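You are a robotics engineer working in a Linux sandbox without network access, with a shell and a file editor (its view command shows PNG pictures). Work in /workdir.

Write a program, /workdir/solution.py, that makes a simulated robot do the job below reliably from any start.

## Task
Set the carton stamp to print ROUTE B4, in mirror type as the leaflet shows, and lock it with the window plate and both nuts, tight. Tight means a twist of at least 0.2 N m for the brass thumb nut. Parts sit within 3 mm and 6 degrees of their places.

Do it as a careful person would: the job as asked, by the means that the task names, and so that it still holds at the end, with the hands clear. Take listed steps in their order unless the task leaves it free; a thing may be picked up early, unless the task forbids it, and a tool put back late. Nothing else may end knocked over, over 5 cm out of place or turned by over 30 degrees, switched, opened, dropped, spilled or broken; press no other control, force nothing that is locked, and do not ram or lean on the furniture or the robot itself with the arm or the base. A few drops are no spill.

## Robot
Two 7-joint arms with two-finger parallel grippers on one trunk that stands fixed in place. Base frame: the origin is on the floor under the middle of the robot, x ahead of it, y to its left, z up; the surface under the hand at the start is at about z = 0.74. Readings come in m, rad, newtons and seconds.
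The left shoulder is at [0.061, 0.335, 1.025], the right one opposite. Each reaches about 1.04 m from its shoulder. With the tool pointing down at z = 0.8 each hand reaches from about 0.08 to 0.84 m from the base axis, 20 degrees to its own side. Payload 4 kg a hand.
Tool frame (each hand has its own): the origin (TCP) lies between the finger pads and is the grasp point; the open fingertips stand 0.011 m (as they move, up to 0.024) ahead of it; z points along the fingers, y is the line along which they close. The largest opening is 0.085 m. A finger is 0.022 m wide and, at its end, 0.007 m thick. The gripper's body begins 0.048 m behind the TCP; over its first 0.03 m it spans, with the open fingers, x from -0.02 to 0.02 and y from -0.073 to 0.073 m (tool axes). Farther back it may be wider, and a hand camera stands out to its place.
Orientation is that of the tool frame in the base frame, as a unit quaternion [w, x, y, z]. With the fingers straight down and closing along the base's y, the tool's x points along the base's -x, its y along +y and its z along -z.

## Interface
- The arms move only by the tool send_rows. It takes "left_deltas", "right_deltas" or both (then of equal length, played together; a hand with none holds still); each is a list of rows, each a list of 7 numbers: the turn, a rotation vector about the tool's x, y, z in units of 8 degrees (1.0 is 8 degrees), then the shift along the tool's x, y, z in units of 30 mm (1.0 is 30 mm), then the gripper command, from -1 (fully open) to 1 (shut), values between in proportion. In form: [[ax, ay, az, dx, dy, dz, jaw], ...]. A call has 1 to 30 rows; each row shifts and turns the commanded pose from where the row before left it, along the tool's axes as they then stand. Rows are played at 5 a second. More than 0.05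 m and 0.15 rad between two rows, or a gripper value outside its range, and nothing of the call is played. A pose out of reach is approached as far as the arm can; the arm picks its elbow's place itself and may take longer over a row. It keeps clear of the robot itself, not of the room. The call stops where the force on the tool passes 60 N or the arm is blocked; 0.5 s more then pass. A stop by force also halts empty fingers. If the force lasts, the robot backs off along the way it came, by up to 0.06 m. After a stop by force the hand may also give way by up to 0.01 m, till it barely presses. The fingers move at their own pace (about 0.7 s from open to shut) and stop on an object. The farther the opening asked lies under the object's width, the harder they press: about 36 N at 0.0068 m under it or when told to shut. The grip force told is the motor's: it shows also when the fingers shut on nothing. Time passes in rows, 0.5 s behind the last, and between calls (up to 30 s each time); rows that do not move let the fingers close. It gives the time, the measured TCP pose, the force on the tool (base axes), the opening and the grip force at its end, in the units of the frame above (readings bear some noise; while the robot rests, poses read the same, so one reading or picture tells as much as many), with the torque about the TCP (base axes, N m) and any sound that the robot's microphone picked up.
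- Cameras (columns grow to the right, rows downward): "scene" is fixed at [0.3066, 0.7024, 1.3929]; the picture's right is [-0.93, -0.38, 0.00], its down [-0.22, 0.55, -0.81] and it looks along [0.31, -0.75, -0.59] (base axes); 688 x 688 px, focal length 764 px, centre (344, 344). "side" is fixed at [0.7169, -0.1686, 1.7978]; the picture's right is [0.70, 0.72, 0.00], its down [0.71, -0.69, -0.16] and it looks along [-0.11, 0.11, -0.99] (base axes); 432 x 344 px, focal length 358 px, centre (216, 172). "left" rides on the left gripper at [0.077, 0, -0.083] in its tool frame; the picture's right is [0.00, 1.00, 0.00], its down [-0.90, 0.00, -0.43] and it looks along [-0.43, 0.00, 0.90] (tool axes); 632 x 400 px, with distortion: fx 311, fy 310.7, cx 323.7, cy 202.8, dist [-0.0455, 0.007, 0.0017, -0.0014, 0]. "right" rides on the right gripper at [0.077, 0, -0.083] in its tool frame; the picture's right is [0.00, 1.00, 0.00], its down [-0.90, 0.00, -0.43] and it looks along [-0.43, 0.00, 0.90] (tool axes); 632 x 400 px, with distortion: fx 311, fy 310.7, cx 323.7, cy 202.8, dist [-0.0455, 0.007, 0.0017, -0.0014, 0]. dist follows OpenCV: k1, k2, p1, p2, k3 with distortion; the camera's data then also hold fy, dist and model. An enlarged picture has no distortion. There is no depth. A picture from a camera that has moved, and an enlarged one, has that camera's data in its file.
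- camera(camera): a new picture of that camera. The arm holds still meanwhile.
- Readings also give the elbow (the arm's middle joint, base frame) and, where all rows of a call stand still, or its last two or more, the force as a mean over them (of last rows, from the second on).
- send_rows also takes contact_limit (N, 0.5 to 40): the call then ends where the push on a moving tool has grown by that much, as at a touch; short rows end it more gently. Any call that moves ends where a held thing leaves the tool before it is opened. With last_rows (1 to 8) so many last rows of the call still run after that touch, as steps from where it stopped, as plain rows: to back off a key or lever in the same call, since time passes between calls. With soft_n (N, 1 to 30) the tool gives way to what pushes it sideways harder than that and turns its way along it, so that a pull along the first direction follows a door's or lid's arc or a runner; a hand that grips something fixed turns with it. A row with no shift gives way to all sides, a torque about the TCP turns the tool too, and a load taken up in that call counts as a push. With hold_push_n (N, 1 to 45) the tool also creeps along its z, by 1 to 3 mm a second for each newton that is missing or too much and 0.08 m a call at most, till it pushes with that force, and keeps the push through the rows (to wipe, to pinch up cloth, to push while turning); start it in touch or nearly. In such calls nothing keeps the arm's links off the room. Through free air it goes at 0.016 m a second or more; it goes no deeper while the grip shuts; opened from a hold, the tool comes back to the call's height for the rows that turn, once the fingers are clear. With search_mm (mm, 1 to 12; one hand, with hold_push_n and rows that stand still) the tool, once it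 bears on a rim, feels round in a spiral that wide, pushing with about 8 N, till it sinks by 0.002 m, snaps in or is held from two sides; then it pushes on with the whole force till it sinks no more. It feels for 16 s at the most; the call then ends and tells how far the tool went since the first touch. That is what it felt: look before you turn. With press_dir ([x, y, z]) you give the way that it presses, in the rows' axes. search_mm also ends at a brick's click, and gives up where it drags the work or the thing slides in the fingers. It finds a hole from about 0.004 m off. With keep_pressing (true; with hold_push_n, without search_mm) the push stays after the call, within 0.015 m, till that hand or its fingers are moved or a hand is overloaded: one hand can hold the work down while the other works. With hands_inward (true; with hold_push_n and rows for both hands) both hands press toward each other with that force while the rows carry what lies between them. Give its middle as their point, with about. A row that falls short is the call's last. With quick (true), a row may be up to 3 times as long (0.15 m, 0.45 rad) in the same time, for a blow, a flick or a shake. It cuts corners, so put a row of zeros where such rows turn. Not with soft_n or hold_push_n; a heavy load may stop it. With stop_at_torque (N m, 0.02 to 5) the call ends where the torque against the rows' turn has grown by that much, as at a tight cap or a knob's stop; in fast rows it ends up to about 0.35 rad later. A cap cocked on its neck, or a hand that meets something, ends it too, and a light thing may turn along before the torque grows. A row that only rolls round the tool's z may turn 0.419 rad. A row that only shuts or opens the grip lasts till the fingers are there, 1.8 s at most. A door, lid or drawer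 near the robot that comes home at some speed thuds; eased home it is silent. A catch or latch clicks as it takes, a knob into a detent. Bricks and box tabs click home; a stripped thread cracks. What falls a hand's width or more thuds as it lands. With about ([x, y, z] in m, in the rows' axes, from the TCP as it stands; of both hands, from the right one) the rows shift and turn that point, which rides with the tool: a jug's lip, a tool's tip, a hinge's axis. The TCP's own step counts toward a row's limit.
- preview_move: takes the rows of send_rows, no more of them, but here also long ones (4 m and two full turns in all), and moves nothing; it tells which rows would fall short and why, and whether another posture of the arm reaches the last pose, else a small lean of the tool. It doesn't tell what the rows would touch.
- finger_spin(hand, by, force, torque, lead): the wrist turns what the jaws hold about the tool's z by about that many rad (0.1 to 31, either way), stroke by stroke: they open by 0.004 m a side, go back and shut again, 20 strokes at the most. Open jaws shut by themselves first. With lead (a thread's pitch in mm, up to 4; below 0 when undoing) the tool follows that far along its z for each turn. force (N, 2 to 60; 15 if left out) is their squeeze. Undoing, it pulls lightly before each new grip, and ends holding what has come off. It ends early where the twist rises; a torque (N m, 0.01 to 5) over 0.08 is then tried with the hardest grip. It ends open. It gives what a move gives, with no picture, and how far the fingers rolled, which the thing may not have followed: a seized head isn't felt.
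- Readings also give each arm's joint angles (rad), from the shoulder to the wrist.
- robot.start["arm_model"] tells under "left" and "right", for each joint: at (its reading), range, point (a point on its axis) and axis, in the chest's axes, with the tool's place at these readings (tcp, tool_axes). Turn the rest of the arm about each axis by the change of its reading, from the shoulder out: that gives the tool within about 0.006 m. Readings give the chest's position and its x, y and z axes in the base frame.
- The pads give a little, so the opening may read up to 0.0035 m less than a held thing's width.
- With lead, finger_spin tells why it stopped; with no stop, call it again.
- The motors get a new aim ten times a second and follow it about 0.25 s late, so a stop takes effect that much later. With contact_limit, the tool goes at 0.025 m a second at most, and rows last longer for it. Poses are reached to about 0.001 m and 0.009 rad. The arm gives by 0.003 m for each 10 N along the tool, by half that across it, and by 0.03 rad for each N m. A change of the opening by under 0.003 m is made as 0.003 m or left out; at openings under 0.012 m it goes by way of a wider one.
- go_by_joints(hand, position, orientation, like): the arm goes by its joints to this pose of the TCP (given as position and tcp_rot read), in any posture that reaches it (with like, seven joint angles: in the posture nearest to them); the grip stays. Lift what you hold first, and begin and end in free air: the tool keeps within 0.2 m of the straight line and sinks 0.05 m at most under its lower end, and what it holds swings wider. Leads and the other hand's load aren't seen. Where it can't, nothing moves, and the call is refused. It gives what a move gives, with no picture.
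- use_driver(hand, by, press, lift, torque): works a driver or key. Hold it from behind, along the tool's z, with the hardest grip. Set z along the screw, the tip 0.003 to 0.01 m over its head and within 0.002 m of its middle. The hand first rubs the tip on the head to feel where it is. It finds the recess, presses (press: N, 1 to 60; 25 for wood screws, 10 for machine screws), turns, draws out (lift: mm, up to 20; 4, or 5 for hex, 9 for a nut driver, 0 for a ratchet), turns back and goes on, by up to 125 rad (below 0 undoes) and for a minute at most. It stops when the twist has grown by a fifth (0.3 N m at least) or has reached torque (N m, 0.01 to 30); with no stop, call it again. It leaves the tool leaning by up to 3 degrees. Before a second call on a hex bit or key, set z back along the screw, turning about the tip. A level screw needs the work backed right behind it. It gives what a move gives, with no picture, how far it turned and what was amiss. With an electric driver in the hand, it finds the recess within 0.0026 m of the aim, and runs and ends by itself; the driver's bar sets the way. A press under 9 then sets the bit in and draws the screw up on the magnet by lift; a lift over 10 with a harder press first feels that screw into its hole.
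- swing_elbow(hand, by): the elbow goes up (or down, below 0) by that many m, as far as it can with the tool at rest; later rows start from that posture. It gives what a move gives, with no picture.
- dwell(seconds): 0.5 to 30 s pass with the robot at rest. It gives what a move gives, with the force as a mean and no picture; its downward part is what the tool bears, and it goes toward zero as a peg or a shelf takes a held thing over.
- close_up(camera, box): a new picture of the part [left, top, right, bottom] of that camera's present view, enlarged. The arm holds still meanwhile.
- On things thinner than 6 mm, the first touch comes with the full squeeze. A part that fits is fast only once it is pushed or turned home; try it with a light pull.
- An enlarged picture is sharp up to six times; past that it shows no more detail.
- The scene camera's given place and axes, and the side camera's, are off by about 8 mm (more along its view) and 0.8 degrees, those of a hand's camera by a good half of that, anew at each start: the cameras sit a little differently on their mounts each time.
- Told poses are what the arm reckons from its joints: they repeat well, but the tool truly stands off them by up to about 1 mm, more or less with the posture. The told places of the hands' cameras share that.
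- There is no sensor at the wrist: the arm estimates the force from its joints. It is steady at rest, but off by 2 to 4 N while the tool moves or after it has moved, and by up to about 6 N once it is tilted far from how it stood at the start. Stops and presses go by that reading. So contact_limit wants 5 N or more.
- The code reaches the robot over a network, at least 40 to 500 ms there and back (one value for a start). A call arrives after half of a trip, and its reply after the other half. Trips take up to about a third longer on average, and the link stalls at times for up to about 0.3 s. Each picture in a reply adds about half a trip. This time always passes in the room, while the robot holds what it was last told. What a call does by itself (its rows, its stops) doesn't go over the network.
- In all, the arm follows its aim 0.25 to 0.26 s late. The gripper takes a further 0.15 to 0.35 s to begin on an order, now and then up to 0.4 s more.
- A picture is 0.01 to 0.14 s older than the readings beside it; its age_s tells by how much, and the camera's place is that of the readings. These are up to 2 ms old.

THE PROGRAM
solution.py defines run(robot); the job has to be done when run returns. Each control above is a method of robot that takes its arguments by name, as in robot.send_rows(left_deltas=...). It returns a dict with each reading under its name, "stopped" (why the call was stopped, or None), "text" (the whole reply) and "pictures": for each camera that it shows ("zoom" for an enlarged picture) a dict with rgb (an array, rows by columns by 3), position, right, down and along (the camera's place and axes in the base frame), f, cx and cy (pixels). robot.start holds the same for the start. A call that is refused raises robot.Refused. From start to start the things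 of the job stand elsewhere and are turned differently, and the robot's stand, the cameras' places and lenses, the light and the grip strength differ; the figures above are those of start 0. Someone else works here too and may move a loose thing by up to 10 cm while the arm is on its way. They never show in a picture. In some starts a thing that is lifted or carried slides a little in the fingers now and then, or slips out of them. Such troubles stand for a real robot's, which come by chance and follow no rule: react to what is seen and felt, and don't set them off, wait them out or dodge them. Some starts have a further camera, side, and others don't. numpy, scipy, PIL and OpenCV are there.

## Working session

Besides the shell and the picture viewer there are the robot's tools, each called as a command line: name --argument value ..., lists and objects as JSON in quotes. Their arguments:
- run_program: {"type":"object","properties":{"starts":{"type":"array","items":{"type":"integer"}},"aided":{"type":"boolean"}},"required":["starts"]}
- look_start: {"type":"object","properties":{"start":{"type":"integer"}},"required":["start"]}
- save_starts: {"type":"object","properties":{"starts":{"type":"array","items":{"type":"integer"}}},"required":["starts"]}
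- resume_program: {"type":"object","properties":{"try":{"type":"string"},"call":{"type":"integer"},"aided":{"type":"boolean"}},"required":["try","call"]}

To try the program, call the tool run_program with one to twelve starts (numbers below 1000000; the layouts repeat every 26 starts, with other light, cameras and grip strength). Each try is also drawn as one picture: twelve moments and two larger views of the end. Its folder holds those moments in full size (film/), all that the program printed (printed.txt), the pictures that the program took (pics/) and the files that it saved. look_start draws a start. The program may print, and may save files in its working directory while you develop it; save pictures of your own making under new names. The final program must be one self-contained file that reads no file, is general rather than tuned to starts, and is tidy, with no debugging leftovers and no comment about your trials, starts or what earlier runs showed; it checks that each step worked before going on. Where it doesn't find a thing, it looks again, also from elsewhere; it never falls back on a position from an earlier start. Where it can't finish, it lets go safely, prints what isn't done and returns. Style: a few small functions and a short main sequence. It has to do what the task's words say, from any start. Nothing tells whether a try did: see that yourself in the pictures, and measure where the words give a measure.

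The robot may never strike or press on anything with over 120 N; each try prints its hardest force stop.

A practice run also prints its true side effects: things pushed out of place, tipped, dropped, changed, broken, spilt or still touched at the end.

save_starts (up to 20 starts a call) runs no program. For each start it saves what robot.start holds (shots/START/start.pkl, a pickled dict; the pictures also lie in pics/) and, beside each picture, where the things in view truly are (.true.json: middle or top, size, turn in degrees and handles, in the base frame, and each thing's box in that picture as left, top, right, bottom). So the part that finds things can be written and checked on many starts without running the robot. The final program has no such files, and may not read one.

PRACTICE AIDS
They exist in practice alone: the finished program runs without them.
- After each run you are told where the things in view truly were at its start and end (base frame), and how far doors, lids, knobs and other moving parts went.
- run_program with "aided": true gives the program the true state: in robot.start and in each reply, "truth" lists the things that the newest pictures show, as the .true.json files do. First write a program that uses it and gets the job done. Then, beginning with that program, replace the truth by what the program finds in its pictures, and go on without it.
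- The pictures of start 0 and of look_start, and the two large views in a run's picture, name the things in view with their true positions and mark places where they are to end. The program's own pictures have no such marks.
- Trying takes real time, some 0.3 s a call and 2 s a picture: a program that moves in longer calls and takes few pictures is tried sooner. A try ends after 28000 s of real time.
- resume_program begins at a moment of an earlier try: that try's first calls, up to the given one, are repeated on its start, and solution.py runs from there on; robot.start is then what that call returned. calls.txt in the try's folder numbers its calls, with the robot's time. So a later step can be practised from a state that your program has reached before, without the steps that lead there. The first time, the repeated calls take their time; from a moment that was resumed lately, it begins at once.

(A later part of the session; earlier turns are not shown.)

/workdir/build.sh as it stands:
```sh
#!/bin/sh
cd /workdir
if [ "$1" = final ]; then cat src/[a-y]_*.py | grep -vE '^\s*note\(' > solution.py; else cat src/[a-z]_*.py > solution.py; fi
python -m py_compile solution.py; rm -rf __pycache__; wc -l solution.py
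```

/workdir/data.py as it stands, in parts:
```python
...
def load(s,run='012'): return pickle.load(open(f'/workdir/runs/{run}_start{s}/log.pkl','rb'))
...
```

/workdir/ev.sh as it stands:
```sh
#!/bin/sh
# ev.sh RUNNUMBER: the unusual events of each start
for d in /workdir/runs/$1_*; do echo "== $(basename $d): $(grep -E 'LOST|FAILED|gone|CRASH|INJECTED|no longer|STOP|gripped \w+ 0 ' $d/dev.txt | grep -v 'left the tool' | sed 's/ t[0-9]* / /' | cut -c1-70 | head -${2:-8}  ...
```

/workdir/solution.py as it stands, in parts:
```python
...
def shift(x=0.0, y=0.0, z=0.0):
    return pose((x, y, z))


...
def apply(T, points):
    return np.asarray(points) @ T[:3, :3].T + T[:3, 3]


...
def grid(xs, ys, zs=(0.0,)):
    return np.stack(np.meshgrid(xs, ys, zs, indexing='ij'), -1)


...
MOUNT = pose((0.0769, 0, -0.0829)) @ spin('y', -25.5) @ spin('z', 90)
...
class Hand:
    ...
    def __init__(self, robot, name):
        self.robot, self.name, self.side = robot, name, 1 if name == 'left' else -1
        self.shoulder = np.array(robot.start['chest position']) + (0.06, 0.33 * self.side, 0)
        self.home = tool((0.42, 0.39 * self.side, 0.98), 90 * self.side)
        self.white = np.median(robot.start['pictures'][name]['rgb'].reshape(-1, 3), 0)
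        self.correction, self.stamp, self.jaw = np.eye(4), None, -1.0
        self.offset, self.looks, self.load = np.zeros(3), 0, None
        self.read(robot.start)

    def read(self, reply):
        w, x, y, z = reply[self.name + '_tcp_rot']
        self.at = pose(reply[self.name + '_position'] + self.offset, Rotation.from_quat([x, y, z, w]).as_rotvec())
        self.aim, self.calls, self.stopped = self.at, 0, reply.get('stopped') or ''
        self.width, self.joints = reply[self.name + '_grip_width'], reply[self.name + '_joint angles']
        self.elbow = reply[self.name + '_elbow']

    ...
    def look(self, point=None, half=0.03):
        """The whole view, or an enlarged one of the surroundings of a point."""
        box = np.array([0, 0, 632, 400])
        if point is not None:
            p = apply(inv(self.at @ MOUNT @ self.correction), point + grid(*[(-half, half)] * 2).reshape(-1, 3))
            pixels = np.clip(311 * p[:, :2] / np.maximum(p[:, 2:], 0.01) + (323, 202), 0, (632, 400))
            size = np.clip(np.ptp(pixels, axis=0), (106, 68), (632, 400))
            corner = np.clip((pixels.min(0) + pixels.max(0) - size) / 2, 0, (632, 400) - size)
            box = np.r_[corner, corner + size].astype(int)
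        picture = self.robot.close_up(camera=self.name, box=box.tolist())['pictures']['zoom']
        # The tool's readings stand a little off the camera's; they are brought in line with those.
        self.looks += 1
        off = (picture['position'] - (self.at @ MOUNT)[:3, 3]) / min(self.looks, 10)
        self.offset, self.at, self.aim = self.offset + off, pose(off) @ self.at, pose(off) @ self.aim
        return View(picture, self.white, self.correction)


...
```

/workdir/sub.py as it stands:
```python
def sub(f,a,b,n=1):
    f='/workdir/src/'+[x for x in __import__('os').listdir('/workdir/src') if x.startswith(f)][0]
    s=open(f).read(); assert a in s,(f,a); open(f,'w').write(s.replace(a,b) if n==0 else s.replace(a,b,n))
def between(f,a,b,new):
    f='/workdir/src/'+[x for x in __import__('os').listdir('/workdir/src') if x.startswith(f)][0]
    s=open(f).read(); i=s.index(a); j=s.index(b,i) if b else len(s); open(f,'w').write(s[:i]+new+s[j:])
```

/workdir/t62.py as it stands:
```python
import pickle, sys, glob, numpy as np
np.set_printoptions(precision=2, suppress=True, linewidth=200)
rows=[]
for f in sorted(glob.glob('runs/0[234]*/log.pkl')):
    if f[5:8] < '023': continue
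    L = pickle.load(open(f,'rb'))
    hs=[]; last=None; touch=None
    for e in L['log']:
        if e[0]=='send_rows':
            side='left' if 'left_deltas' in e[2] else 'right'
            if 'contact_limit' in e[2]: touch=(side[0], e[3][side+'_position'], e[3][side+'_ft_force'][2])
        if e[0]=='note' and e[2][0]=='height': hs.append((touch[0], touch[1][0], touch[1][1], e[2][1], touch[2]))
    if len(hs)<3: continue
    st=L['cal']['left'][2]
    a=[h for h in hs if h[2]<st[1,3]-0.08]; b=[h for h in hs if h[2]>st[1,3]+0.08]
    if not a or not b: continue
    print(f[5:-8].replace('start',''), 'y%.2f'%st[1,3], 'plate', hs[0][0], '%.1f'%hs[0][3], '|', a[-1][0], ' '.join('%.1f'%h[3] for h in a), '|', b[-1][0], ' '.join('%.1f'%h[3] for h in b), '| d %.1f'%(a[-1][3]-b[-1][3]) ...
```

```bash
cd /workdir && cat > t63.py <<'EOF'
import pickle, sys, glob, numpy as np
from scipy.spatial.transform import Rotation as Ro
np.set_printoptions(precision=1, suppress=True, linewidth=200, sign=' ')
M=np.array([0.0769,0,-0.0829])
for f in sorted(glob.glob('runs/0[234]*/log.pkl')):
    if f[5:8] < sys.argv[1]: continue
    L = pickle.load(open(f,'rb')); last=None; D={'left':[], 'right':[]}
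    for e in L['log']:
        if e[0]=='note': continue
        if 'left_position' in e[3]: last=e[3]
        if e[0]=='close_up':
            h=e[2]['camera']; w,x,y,z=last[h+'_tcp_rot']; R=Ro.from_quat([x,y,z,w]).as_matrix()
            D[h].append((R, np.array(e[4]['zoom']['position'])-last[h+'_position']-R@M))
    out=[]
    for h in D:
        if len(D[h])<10: continue
        A=np.vstack([np.c_[R,np.eye(3)] for R,_ in D[h]]); b=np.concatenate([d for _,d in D[h]])*1000
        x=np.linalg.lstsq(A,b,rcond=None)[0]; r=b-A@x
        c=L['cal'][h][1]
        out.append(f'{h[0]} tool{x[:3]} base{x[3:]} sd{r.std():.2f} cor{c[:3,3]*1000}')
    print(f[5:-8].replace('start','').ljust(9), ' | '.join(out))
EOF
python t63.py 029
```

```text
029_2990  l tool[ 0.   0.  -0.5] base[-1.1 -0.2 -0.9] sd0.19 cor[-4.2  0.6  0.2] | r tool[-0.  -0.  -0.3] base[ 0.1 -0.2 -0.6] sd0.20 cor[-2.3 -0.1 -2.9]
029_2991  l tool[ 0.1  0.  -0.9] base[ 0.4 -0.8 -1. ] sd0.21 cor[-5.6  2.2  1.3] | r tool[-0.1 -0.   0.4] base[ 0.   0.2  0.2] sd0.22 cor[-3.4 -4.6  3.5]
029_2994  l tool[-0.1  0.1  0.5] base[-0.5 -0.8  0.2] sd0.28 cor[ 0.7 -0.9 -8.3] | r tool[-0.1  0.   0.7] base[-0.  -0.1  0.5] sd0.24 cor[ 5.  -2.8 -0.9]
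029_2997  l tool[-0.1 -0.  -0.4] base[-0.8 -0.  -0.6] sd0.18 cor[ 1.2  4.  -1.3] | r tool[-0.1 -0.1 -0.2] base[ 0.2 -0.2 -0.4] sd0.26 cor[-2.5  3.7 12.7]
029_3000  l tool[ 0.1  0.1 -0.5] base[ 0.7 -0.4 -0.7] sd0.20 cor[-2.3  1.2 -5.5] | r tool[-0.   0.1  0.5] base[-0.1  0.1  0.3] sd0.21 cor[-0.2  4.2  1.8]
029_3001  l tool[-0.   0.1 -0.5] base[ 0.7 -0.5 -0.7] sd0.24 cor[ 0.7 -1.9 -5.2] | r tool[ 0.2  0.  -0.9] base[ 0.2  0.1 -0.9] sd0.24 cor[-3.6  1.4  3.7]
029_3002  l tool[-0.1  0.2  0.1] base[ 0.8  0.4 -0.1] sd0.23 cor[-0.1 -1.1 -2.6] | r tool[-0.   0.   0.1] base[-0.1  0.1 -0.1] sd0.18 cor[ 1.2 -3.3 -1.9]
029_3004  l tool[ 0.  -0.1  0.5] base[ 0.8  0.6  0.2] sd0.19 cor[ 2.9  5.6  3.8] | r tool[-0.1  0.   0.2] base[-0.1  0.1 -0.1] sd0.21 cor[ 1.5  3.  -0.3]
029_3007  l tool[-0.1  0.1  0.3] base[ 1.  0. -0.] sd0.18 cor[ 2.4  3.1 -5.9] | r tool[-0.  -0.  -0.4] base[-0.   0.1 -0.8] sd0.22 cor[-2.4  3.3  3.6]
029_3010  l tool[-0.1  0.  -0.3] base[-0.4 -1.  -0.6] sd0.22 cor[-3.2 -0.7 -4.5] | r tool[-0. -0. -1.] base[ 0.4 -0.  -1.2] sd0.30 cor[ 2.3  5.1  2.5]
029_3012  l tool[ 0.1 -0.  -0.3] base[ 0.9 -0.4 -0.5] sd0.20 cor[-3.3  3.   2.5] | r tool[ 0.  0. -0.] base[ 0.   0.2 -0.3] sd0.21 cor[-2.1 -0.   1.9]
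029_3014  l tool[-0.1  0.  -0.1] base[ 0.8 -0.8 -0.4] sd0.25 cor[-2.4 -0.3  1.4] | r tool[-0.   0.  -0.2] base[ 0.1  0.2 -0.5] sd0.22 cor[ 0.6 -2.2  2.9]
036_4013  l tool[ 0.   0.  -1.1] base[ 1.2  0.2 -1.2] sd0.19 cor[-2.9 -2.5 10.8] | r tool[-0.   0.1 -0.2] base[ 0.1  0.1 -0.6] sd0.25 cor[-1.2 -0.6  9.3]
037_2990  l tool[-0.1  0.1  0.5] base[-1.2 -0.3  0.3] sd0.21 cor[-4.1  0.3  0.4] | r tool[-0.  -0.  -0.5] base[ 0.2 -0.3 -0.9] sd0.19 cor[-2.7 -0.7 -2.9]
037_4013  l tool[-0.2  0.1 -0.2] base[ 1.3  0.1 -0.7] sd0.25 cor[-3.2 -2.6 10.7] | r tool[-0.1  0.   0. ] base[-0.   0.2 -0.3] sd0.23 cor[-1.  -0.7  9.6]
037_4020  l tool[-0.1  0.  -0.4] base[-0.  -0.9 -0.7] sd0.28 cor[ 3.1 -1.  -8.7] | r tool[ 0.  -0.  -0.5] base[ 0.2  0.1 -0.7] sd0.19 cor[-1.5  0.7 12.1]
038_4013  l tool[-0.2  0.  -0.3] base[ 1.2  0.1 -0.6] sd0.24 cor[-3.2 -2.6 10.7] | r tool[-0.   0.  -0.2] base[-0.1  0.2 -0.5] sd0.22 cor[-1.2 -0.7  9.3]
038_4020  l tool[-0.   0.   0.1] base[-0.  -1.  -0.3] sd0.22 cor[ 3.2 -1.  -8.5] | r tool[ 0.2  0.1 -0.6] base[ 0.1  0.  -0.9] sd0.15 cor[-1.5  0.2 12.3]
040_5000  
040_5008  
045_11    l tool[-0.1  0.1 -0.5] base[-0.6  0.5 -0.7] sd0.28 cor[ 2.4 -1.1 -4.4] | r tool[-0.   0.1 -0.3] base[-0.1 -0.  -0.6] sd0.22 cor[  3.    0.2  10.8]
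045_19    l tool[-0.8  0.1  1. ] base[ 1.3  0.2 -0.8] sd0.19 cor[ -1.6  -1.2 -13.3] | r tool[ 0.1  0.  -1.2] base[-0.   0.1 -1.5] sd0.31 cor[ 3.5 -2.5 -2.5]
045_5000  l tool[-0.1  0.1 -0.4] base[ 0.8  0.4 -0.6] sd0.22 cor[-0.1  2.   0. ] | r tool[ 0.2  0.  -0.5] base[-0.1 -0.  -0.8] sd0.17 cor[-0.8  1.3 -2.4]
045_5008  l tool[-0.  0. -0.] base[ 1.1 -0.1 -0.2] sd0.17 cor[ 6.1  2.7 -3.7] | r tool[-0.1  0.1  0.8] base[-0.2  0.2  0.3] sd0.18 cor[ 1.5  0.3 -2.6]
045_6034  l tool[-0.  -0.1 -0.3] base[ 0.7 -0.5 -0.4] sd0.19 cor[ 5.8  0.6 -2.4] | r tool[-0.2  0.   0.7] base[-0.   0.1  0.5] sd0.22 cor[ 3.7  4.2 -7.7]
045_6043  l tool[-0.1  0.   0.3] base[-0.4 -0.7  0.1] sd0.18 cor[  2.    1.2  10.5] | r tool[-2.5  0.1  4.2] base[ 0.3  0.  -1.5] sd0.19 cor[  6.4   2.7 -17.7]
047_7007  l tool[-2.4 -0.1  5.3] base[ 0.7 -0.5  0.1] sd0.24 cor[  1.8  -1.9 -16.7] | r tool[-0.1 -0.1 -0.2] base[ 0.2  0.2 -0.4] sd0.28 cor[-1.1  1.5  3.2]
```

```bash
cd /workdir && python - <<'EOF'
import pickle, glob, numpy as np
from scipy.spatial.transform import Rotation as Ro
np.set_printoptions(precision=2, suppress=True, linewidth=200, sign=' ')
M=np.array([0.0769,0,-0.0829]); RM=(Ro.from_euler('y',-25.5,degrees=True)*Ro.from_euler('z',90,degrees=True)).as_matrix()
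A=[]
for f in sorted(glob.glob('shots/*/start.pkl'), key=lambda f:int(f.split('/')[1])):
    s = pickle.load(open(f,'rb')); n=int(f.split('/')[1])
    for h in ('left','right'):
        p=s['pictures'][h]; w,x,y,z=s[h+'_tcp_rot']; R=Ro.from_quat([x,y,z,w]).as_matrix()
        C=np.c_[p['right'],p['down'],p['along']]
        d=(np.array(p['position'])-s[h+'_position']-R@M)*1000
        dc=C.T@d; ang=np.degrees(Ro.from_matrix((R@RM).T@C).as_rotvec())
        A.append(np.r_[dc,ang,p['f'],p['cx'],p['cy'], p['rgb'].shape[:2], d[2]])
        if abs(d[2])>0.7: print(n,h,'base',d,'cam',dc,'ang',ang, round(p['f'],1), type(p['along']))
A=np.array(A); print(len(A)); print(np.percentile(A,[0,5,50,95,100],axis=0))
EOF
grep -n "MOUNT" src/*.py
```

```text
19 left base [ 1.7  0.2 -1.6] cam [ 0.2   0.84  2.18] ang [-0.02  0.01 -0.02] 311.0 <class 'numpy.ndarray'>
5001 right base [ 0.27  0.28 -1.25] cam [ 0.28 -0.3   1.24] ang [ 0.07  0.01 -0.07] 311.0 <class 'numpy.ndarray'>
6001 left base [-0.1  0.6 -1.4] cam [ 0.6  -0.69  1.22] ang [-0.03 -0.02 -0.09] 311.0 <class 'numpy.ndarray'>
6003 right base [ 0.77  0.4  -1.95] cam [ 0.4  -0.15  2.09] ang [-0.   -0.08  0.04] 311.0 <class 'numpy.ndarray'>
6019 left base [ 2.7   0.85 -7.5 ] cam [ 0.86 -0.78  7.93] ang [ 0.06 -0.08  0.05] 311.0 <class 'numpy.ndarray'>
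6033 left base [ 1.1  0.6 -0.7] cam [ 0.6   0.69  1.1 ] ang [ 0.04 -0.08  0.03] 311.0 <class 'numpy.ndarray'>
6042 right base [-0.1   0.45 -0.7 ] cam [ 0.45 -0.39  0.59] ang [ 0.03 -0.08  0.05] 311.0 <class 'numpy.ndarray'>
6043 right base [ 2.87 -0.1  -5.55] cam [-0.11  0.19  6.24] ang [ 0.07  0.06 -0.07] 311.0 <class 'numpy.ndarray'>
224
[[ -1.1   -1.13  -0.54  -0.13  -0.14  -0.17 311.   323.7  202.8  400.   632.    -7.5 ]
 [ -0.8   -0.8   -0.16  -0.08  -0.09  -0.11 311.   323.7  202.8  400.   632.    -0.6 ]
 [  0.    -0.05   0.27   0.02   0.    -0.   311.   323.7  202.8  400.   632.    -0.25]
 [  0.8    0.86   0.94   0.12   0.09   0.1  311.   323.7  202.8  400.   632.     0.  ]
 [  1.1    1.03   7.93   0.19   0.14   0.14 311.   323.7  202.8  400.   632.     0.25]]
src/d_hand.py:3:MOUNT = pose((0.0769, 0, -0.0829)) @ spin('y', -25.5) @ spin('z', 90)
src/d_hand.py:197:            p = apply(inv(self.at @ MOUNT @ self.correction), point + grid(*[(-half, half)] * 2).reshape(-1, 3))
src/d_hand.py:205:        off = (picture['position'] - (self.at @ MOUNT)[:3, 3]) / min(self.looks, 10)
src/f_job.py:38:            if clear and hand.reaches(T) and self.bench.in_sight(point, (T @ MOUNT)[:3, 3]):
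src/f_job.py:121:            options += [(unit((T @ MOUNT)[:3, 3] - label) @ face[:3, 1] + T[2, 2], hand, T, face)
```

```bash
cd /workdir && python - <<'EOF'
from sub import *
between('d', "        self.white = np.median(", "    def read(self, reply):", '''        self.correction, self.stamp, self.jaw = np.eye(4), None, -1.0
        self.offset, self.looks, self.load = np.zeros(3), 0, None
        self.read(robot.start)
        picture = robot.start['pictures'][name]
        self.white = np.median(picture['rgb'].reshape(-1, 3), 0)
        # The camera may sit farther along its view than is usual.
        self.mount = MOUNT @ shift(z=(picture['position'][2] - (self.at @ MOUNT)[2, 3]) / picture['along'][2])

''')
sub('d', "            p = apply(inv(self.at @ MOUNT @ self.correction), point + grid(*[(-half, half)] * 2).reshape(-1, 3))", "            p = apply(inv(self.at @ self.mount @ self.correction), point + grid(*[(-half, half)] * 2).reshape(-1, 3))")
sub('d', "        # The tool's readings stand a little off the camera's; they are brought in line with those.", "        # The tool's readings stand a little aside of the camera's; they are brought in line with those.")
sub('d', "        off = (picture['position'] - (self.at @ MOUNT)[:3, 3]) / min(self.looks, 10)", "        off = (picture['position'] - (self.at @ self.mount)[:3, 3]) * (1, 1, 0) / min(self.looks, 10)")
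EOF
./build.sh && sed -n '/^class Hand/,/def flipped/p' solution.py && awk 'length>120' src/[a-f]*.py | grep -v 'note(' | head
```

```text
1490 solution.py
class Hand:
    """One arm with its gripper and its camera."""

    def __init__(self, robot, name):
        self.robot, self.name, self.side = robot, name, 1 if name == 'left' else -1
        self.shoulder = np.array(robot.start['chest position']) + (0.06, 0.33 * self.side, 0)
        self.home = tool((0.42, 0.39 * self.side, 0.98), 90 * self.side)
        self.correction, self.stamp, self.jaw = np.eye(4), None, -1.0
        self.offset, self.looks, self.load = np.zeros(3), 0, None
        self.read(robot.start)
        picture = robot.start['pictures'][name]
        self.white = np.median(picture['rgb'].reshape(-1, 3), 0)
        # The camera may sit farther along its view than is usual.
        self.mount = MOUNT @ shift(z=(picture['position'][2] - (self.at @ MOUNT)[2, 3]) / picture['along'][2])

    def read(self, reply):
        w, x, y, z = reply[self.name + '_tcp_rot']
        self.at = pose(reply[self.name + '_position'] + self.offset, Rotation.from_quat([x, y, z, w]).as_rotvec())
        self.aim, self.calls, self.stopped = self.at, 0, reply.get('stopped') or ''
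        self.width, self.joints = reply[self.name + '_grip_width'], reply[self.name + '_joint angles']
        self.elbow = reply[self.name + '_elbow']

    @property
    def flipped(self):
```

run_program --starts '[7007,6019,6043,19,6003]' --aided true

```text
start 7007: the program ran to its end; ended at 1168 s after 378 calls; force stops 0; side effects: none; picture: runs/048_start7007/film.png
truly, at the start (base frame, m): letter r block middle [0.705, 0.344, 0.758], turned -3.0 degrees; letter o block middle [0.449, -0.136, 0.758], turned 20.0 degrees; letter u block middle [0.774, -0.252, 0.758], turned -50.0 degrees; letter t block middle [0.506, 0.17, 0.758], turned 46.0 degrees; letter e block middle [0.665, -0.178, 0.758], turned -141.0 degrees; letter b block middle [0.739, 0.155, 0.758], turned -17.0 degrees; figure four block middle [0.73, -0.158, 0.758], turned -58.0 degrees; window plate middle [0.795, 0.02, 0.757], turned -90.0 degrees; brass thumb nut middle [0.62, 0.282, 0.746], turned 123.0 degrees; brass thumb nut middle [0.539, -0.054, 0.746], turned -44.0 degrees; figure two block middle [0.675, 0.22, 0.758], turned -96.0 degrees; carton stamp middle [0.665, 0.02, 0.795], turned -90.0 degrees; figure seven block middle [0.635, -0.24, 0.758], turned -95.0 degrees; letter a block middle [0.755, 0.22, 0.758], turned -88.0 degrees; arch post middle [0.77, 0.458, 0.817], turned 90.0 degrees; black thumb nut middle [0.575, 0.532, 0.746], turned 90.0 degrees
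truly, at the end (base frame, m): letter r block middle [0.664, -0.043, 0.832], turned -91.0 degrees; letter o block middle [0.665, -0.021, 0.832], turned -90.0 degrees; letter u block middle [0.665, -0.001, 0.832], turned -90.0 degrees; letter t block middle [0.665, 0.021, 0.832], turned -90.0 degrees; letter e block middle [0.665, 0.041, 0.832], turned -90.0 degrees; letter b block middle [0.665, 0.062, 0.832], turned -90.0 degrees; figure four block middle [0.665, 0.083, 0.832], turned -90.0 degrees; window plate middle [0.664, 0.02, 0.829], turned -90.0 degrees; brass thumb nut middle [0.665, 0.132, 0.838], turned 115.0 degrees; brass thumb nut middle [0.665, -0.092, 0.838], turned -29.0 degrees; black thumb nut middle [0.575, 0.532, 0.746], turned 90.0 degrees; black thumb nut middle [0.575, 0.59, 0.746], turned 90.0 degrees; figure seven block middle [0.635, -0.24, 0.758], turned -95.0 degrees; black thumb nut middle [0.633, 0.532, 0.746], turned 90.0 degrees; black thumb nut middle [0.633, 0.59, 0.746], turned 90.0 degrees; figure two block middle [0.675, 0.22, 0.758], turned -96.0 degrees
The stamp is set to ROUTE B4 and locked.

start 6019: the program ran to its end; ended at 1359 s after 435 calls; force stops 0; side effects: none; picture: runs/048_start6019/film.png
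truly, at the start (base frame, m): letter r block middle [0.705, 0.344, 0.758], turned -3.0 degrees; letter o block middle [0.449, -0.136, 0.758], turned 20.0 degrees; letter u block middle [0.774, -0.252, 0.758], turned -50.0 degrees; letter t block middle [0.506, 0.17, 0.758], turned 46.0 degrees; letter e block middle [0.665, -0.178, 0.758], turned -141.0 degrees; letter b block middle [0.739, 0.155, 0.758], turned -17.0 degrees; figure four block middle [0.73, -0.158, 0.758], turned -58.0 degrees; window plate middle [0.795, 0.02, 0.757], turned -90.0 degrees; brass thumb nut middle [0.62, 0.282, 0.746], turned 123.0 degrees; brass thumb nut middle [0.539, -0.054, 0.746], turned -44.0 degrees; figure two block middle [0.675, 0.22, 0.758], turned -96.0 degrees; figure seven block middle [0.635, -0.24, 0.758], turned -95.0 degrees; carton stamp middle [0.665, 0.02, 0.795], turned -90.0 degrees; letter a block middle [0.755, 0.22, 0.758], turned -88.0 degrees; arch post middle [0.77, 0.458, 0.817], turned 90.0 degrees; black thumb nut middle [0.575, 0.532, 0.746], turned 90.0 degrees
truly, at the end (base frame, m): letter r block middle [0.664, -0.043, 0.832], turned -91.0 degrees; letter o block middle [0.665, -0.022, 0.832], turned -90.0 degrees; letter u block middle [0.665, -0.001, 0.832], turned -90.0 degrees; letter t block middle [0.665, 0.02, 0.832], turned -89.0 degrees; letter e block middle [0.665, 0.041, 0.832], turned -90.0 degrees; letter b block middle [0.665, 0.062, 0.832], turned -90.0 degrees; figure four block middle [0.665, 0.083, 0.832], turned -90.0 degrees; window plate middle [0.664, 0.02, 0.829], turned -90.0 degrees; brass thumb nut middle [0.665, 0.132, 0.838], turned 134.0 degrees; brass thumb nut middle [0.665, -0.092, 0.838], turned -61.0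 degrees; black thumb nut middle [0.575, 0.532, 0.746], turned 90.0 degrees; black thumb nut middle [0.575, 0.59, 0.746], turned 90.0 degrees; figure seven block middle [0.635, -0.24, 0.758], turned -95.0 degrees; black thumb nut middle [0.633, 0.532, 0.746], turned 90.0 degrees; black thumb nut middle [0.633, 0.59, 0.746], turned 90.0 degrees; figure two block middle [0.675, 0.22, 0.758], turned -96.0 degrees
The stamp is set to ROUTE B4 and locked.

start 6043: the program ran to its end; ended at 1100 s after 355 calls; force stops 0; side effects: none; picture: runs/048_start6043/film.png
truly, at the start (base frame, m): letter r block middle [0.456, 0.191, 0.758], turned -15.0 degrees; letter o block middle [0.664, -0.092, 0.758], turned -72.0 degrees; letter u block middle [0.439, 0.084, 0.758], turned -19.0 degrees; letter t block middle [0.732, 0.199, 0.758], turned -171.0 degrees; letter e block middle [0.879, -0.168, 0.758], turned 31.0 degrees; letter b block middle [0.676, 0.377, 0.758], turned -131.0 degrees; figure four block middle [0.545, 0.164, 0.758], turned -121.0 degrees; window plate middle [0.8, 0.114, 0.757], turned -90.0 degrees; brass thumb nut middle [0.578, 0.048, 0.746], turned 5.0 degrees; brass thumb nut middle [0.581, 0.274, 0.746], turned -66.0 degrees; figure seven block middle [0.635, -0.14, 0.758], turned -95.0 degrees; carton stamp middle [0.665, 0.12, 0.795], turned -90.0 degrees
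truly, at the end (base frame, m): letter r block middle [0.665, 0.057, 0.832], turned -90.0 degrees; letter o block middle [0.665, 0.078, 0.832], turned -90.0 degrees; letter u block middle [0.665, 0.099, 0.832], turned -90.0 degrees; letter t block middle [0.665, 0.12, 0.832], turned -90.0 degrees; letter e block middle [0.665, 0.141, 0.832], turned -90.0 degrees; letter b block middle [0.665, 0.162, 0.832], turned -90.0 degrees; figure four block middle [0.665, 0.183, 0.832], turned -91.0 degrees; window plate middle [0.664, 0.12, 0.829], turned -90.0 degrees; brass thumb nut middle [0.665, 0.008, 0.838], turned -6.0 degrees; brass thumb nut middle [0.666, 0.232, 0.838], turned -127.0 degrees; figure two block middle [0.675, 0.32, 0.758], turned -96.0 degrees; black thumb nut middle [0.575, 0.632, 0.746], turned 90.0 degrees; black thumb nut middle [0.633, 0.632, 0.746], turned 90.0 degrees; figure seven block middle [0.635, -0.14, 0.758], turned -95.0 degrees; carton stamp middle [0.665, 0.12, 0.795], turned -90.0 degrees; black thumb nut middle [0.575, 0.69, 0.746], turned 90.0 degrees
The stamp is set to ROUTE B4 and locked.

start 19: the program ran to its end; ended at 1463 s after 448 calls; force stops 0; side effects: none; picture: runs/048_start19/film.png
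truly, at the start (base frame, m): letter r block middle [0.664, 0.343, 0.758], turned -71.0 degrees; letter o block middle [0.491, -0.092, 0.758], turned -122.0 degrees; letter u block middle [0.741, -0.304, 0.758], turned -27.0 degrees; letter t block middle [0.573, 0.039, 0.758], turned -169.0 degrees; letter e block middle [0.754, -0.223, 0.758], turned -32.0 degrees; letter b block middle [0.816, 0.32, 0.758], turned 98.0 degrees; figure four block middle [0.523, -0.247, 0.758], turned 123.0 degrees; window plate middle [0.794, 0.025, 0.757], turned -89.0 degrees; brass thumb nut middle [0.563, -0.088, 0.746], turned 60.0 degrees; brass thumb nut middle [0.505, 0.144, 0.746], turned -88.0 degrees; carton stamp middle [0.665, 0.02, 0.795], turned -90.0 degrees; figure two block middle [0.675, 0.22, 0.758], turned -96.0 degrees; figure seven block middle [0.635, -0.24, 0.758], turned -95.0 degrees; letter a block middle [0.755, 0.22, 0.758], turned -88.0 degrees
truly, at the end (base frame, m): letter r block middle [0.665, -0.042, 0.832], turned -90.0 degrees; letter o block middle [0.665, -0.022, 0.832], turned -89.0 degrees; letter u block middle [0.665, -0.001, 0.832], turned -90.0 degrees; letter t block middle [0.665, 0.02, 0.832], turned -90.0 degrees; letter e block middle [0.665, 0.042, 0.832], turned -89.0 degrees; letter b block middle [0.665, 0.063, 0.832], turned -90.0 degrees; figure four block middle [0.665, 0.083, 0.832], turned -89.0 degrees; window plate middle [0.664, 0.02, 0.829], turned -90.0 degrees; brass thumb nut middle [0.665, -0.092, 0.838], turned 153.0 degrees; brass thumb nut middle [0.665, 0.132, 0.838], turned -121.0 degrees; black thumb nut middle [0.575, 0.532, 0.746], turned 90.0 degrees; black thumb nut middle [0.575, 0.59, 0.746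], turned 90.0 degrees; figure seven block middle [0.635, -0.24, 0.758], turned -95.0 degrees; black thumb nut middle [0.633, 0.532, 0.746], turned 90.0 degrees; black thumb nut middle [0.633, 0.59, 0.746], turned 90.0 degrees; figure two block middle [0.675, 0.22, 0.758], turned -96.0 degrees
The stamp is set to ROUTE B4 and locked.

start 6003: the program ran to its end; ended at 1257 s after 389 calls; force stops 0; side effects: none; picture: runs/048_start6003/film.png
truly, at the start (base frame, m): letter r block middle [0.603, 0.331, 0.758], turned -127.0 degrees; letter o block middle [0.431, -0.09, 0.758], turned -77.0 degrees; letter u block middle [0.544, -0.003, 0.758], turned -67.0 degrees; letter t block middle [0.734, -0.101, 0.758], turned -55.0 degrees; letter e block middle [0.583, -0.103, 0.758], turned 35.0 degrees; letter b block middle [0.576, 0.157, 0.758], turned 179.0 degrees; figure four block middle [0.75, -0.227, 0.758], turned -119.0 degrees; window plate middle [0.795, -0.03, 0.757], turned -90.0 degrees; brass thumb nut middle [0.577, 0.098, 0.746], turned 111.0 degrees; brass thumb nut middle [0.469, 0.002, 0.746], turned 79.0 degrees; figure seven block middle [0.635, -0.29, 0.758], turned -95.0 degrees; carton stamp middle [0.665, -0.03, 0.795], turned -90.0 degrees; figure two block middle [0.675, 0.17, 0.758], turned -96.0 degrees; letter a block middle [0.755, 0.17, 0.758], turned -88.0 degrees; arch post middle [0.77, 0.408, 0.817], turned 90.0 degrees; black thumb nut middle [0.575, 0.482, 0.746], turned 90.0 degrees
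truly, at the end (base frame, m): letter r block middle [0.665, -0.093, 0.832], turned -90.0 degrees; letter o block middle [0.665, -0.072, 0.832], turned -90.0 degrees; letter u block middle [0.665, -0.051, 0.832], turned -90.0 degrees; letter t block middle [0.665, -0.031, 0.832], turned -90.0 degrees; letter e block middle [0.665, -0.01, 0.832], turned -90.0 degrees; letter b block middle [0.665, 0.012, 0.832], turned -90.0 degrees; figure four block middle [0.665, 0.032, 0.832], turned -90.0 degrees; window plate middle [0.665, -0.031, 0.829], turned -90.0 degrees; brass thumb nut middle [0.666, 0.082, 0.838], turned 29.0 degrees; brass thumb nut middle [0.664, -0.142, 0.838], turned 110.0 degrees; black thumb nut middle [0.575, 0.482, 0.746], turned 90.0 degrees; black thumb nut middle [0.575, 0.54, 0.746], turned 90.0 degrees; figure seven block middle [0.635, -0.29, 0.758], turned -95.0 degrees; black thumb nut middle [0.633, 0.482, 0.746], turned 90.0 degrees; black thumb nut middle [0.633, 0.54, 0.746], turned 90.0 degrees; arch beam middle [0.697, 0.453, 0.748], turned -90.0 degrees
The stamp is set to ROUTE B4 and locked.
```

```bash
cd /workdir && python t62.py | tail -5 && ./ev.sh 048 && ./build.sh final && awk 'length>120' solution.py | wc -l && grep -n 'note(' solution.py && grep -ciE 'inject|truth|pickle|open\(' solution.py; cp solution.py tmp/final_d.py; md5sum solution.py; ls -d runs/*start8[0-9][0-9][0-9] 2>/dev/null
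```

```text
048_19 y0.02 plate r -0.4 | r -1.8 -0.5 -0.6 | l -0.4 -0.5 -0.7 | d 0.1 F -0 10
048_6003 y-0.03 plate l 0.1 | r -1.2 -0.2 -0.1 | l -0.1 0.1 -0.6 | d 0.5 F 4 2
048_6019 y0.02 plate r -1.0 | r -2.1 -1.0 -1.2 | l -0.5 -0.5 -0.7 | d -0.5 F 4 2
048_6043 y0.12 plate l -0.7 | l -1.5 -0.8 -0.8 | l -0.7 -0.8 -1.0 | d 0.2 F 2 6
048_7007 y0.02 plate r -0.4 | r -1.6 -0.5 -0.7 | l -0.6 -0.6 -0.7 | d 0.0 F 8 1
== 048_start19: #176 LOST B [0.508 0.019 0.93 ];
== 048_start6003: 
== 048_start6019: #124 LOST U [ 0.726 -0.145  0.93 ];#321 LOST nut [0.62  0.283 0.836];
== 048_start6043: 
== 048_start7007: 
1401 solution.py
0
860:    def note(self, new):
1059:                    bench.note(plate)
1070:                        bench.note(thing)
1084:            self.bench.note(thing)
0
e597b34ca8e067661f168f928e3d18ff  solution.py
```

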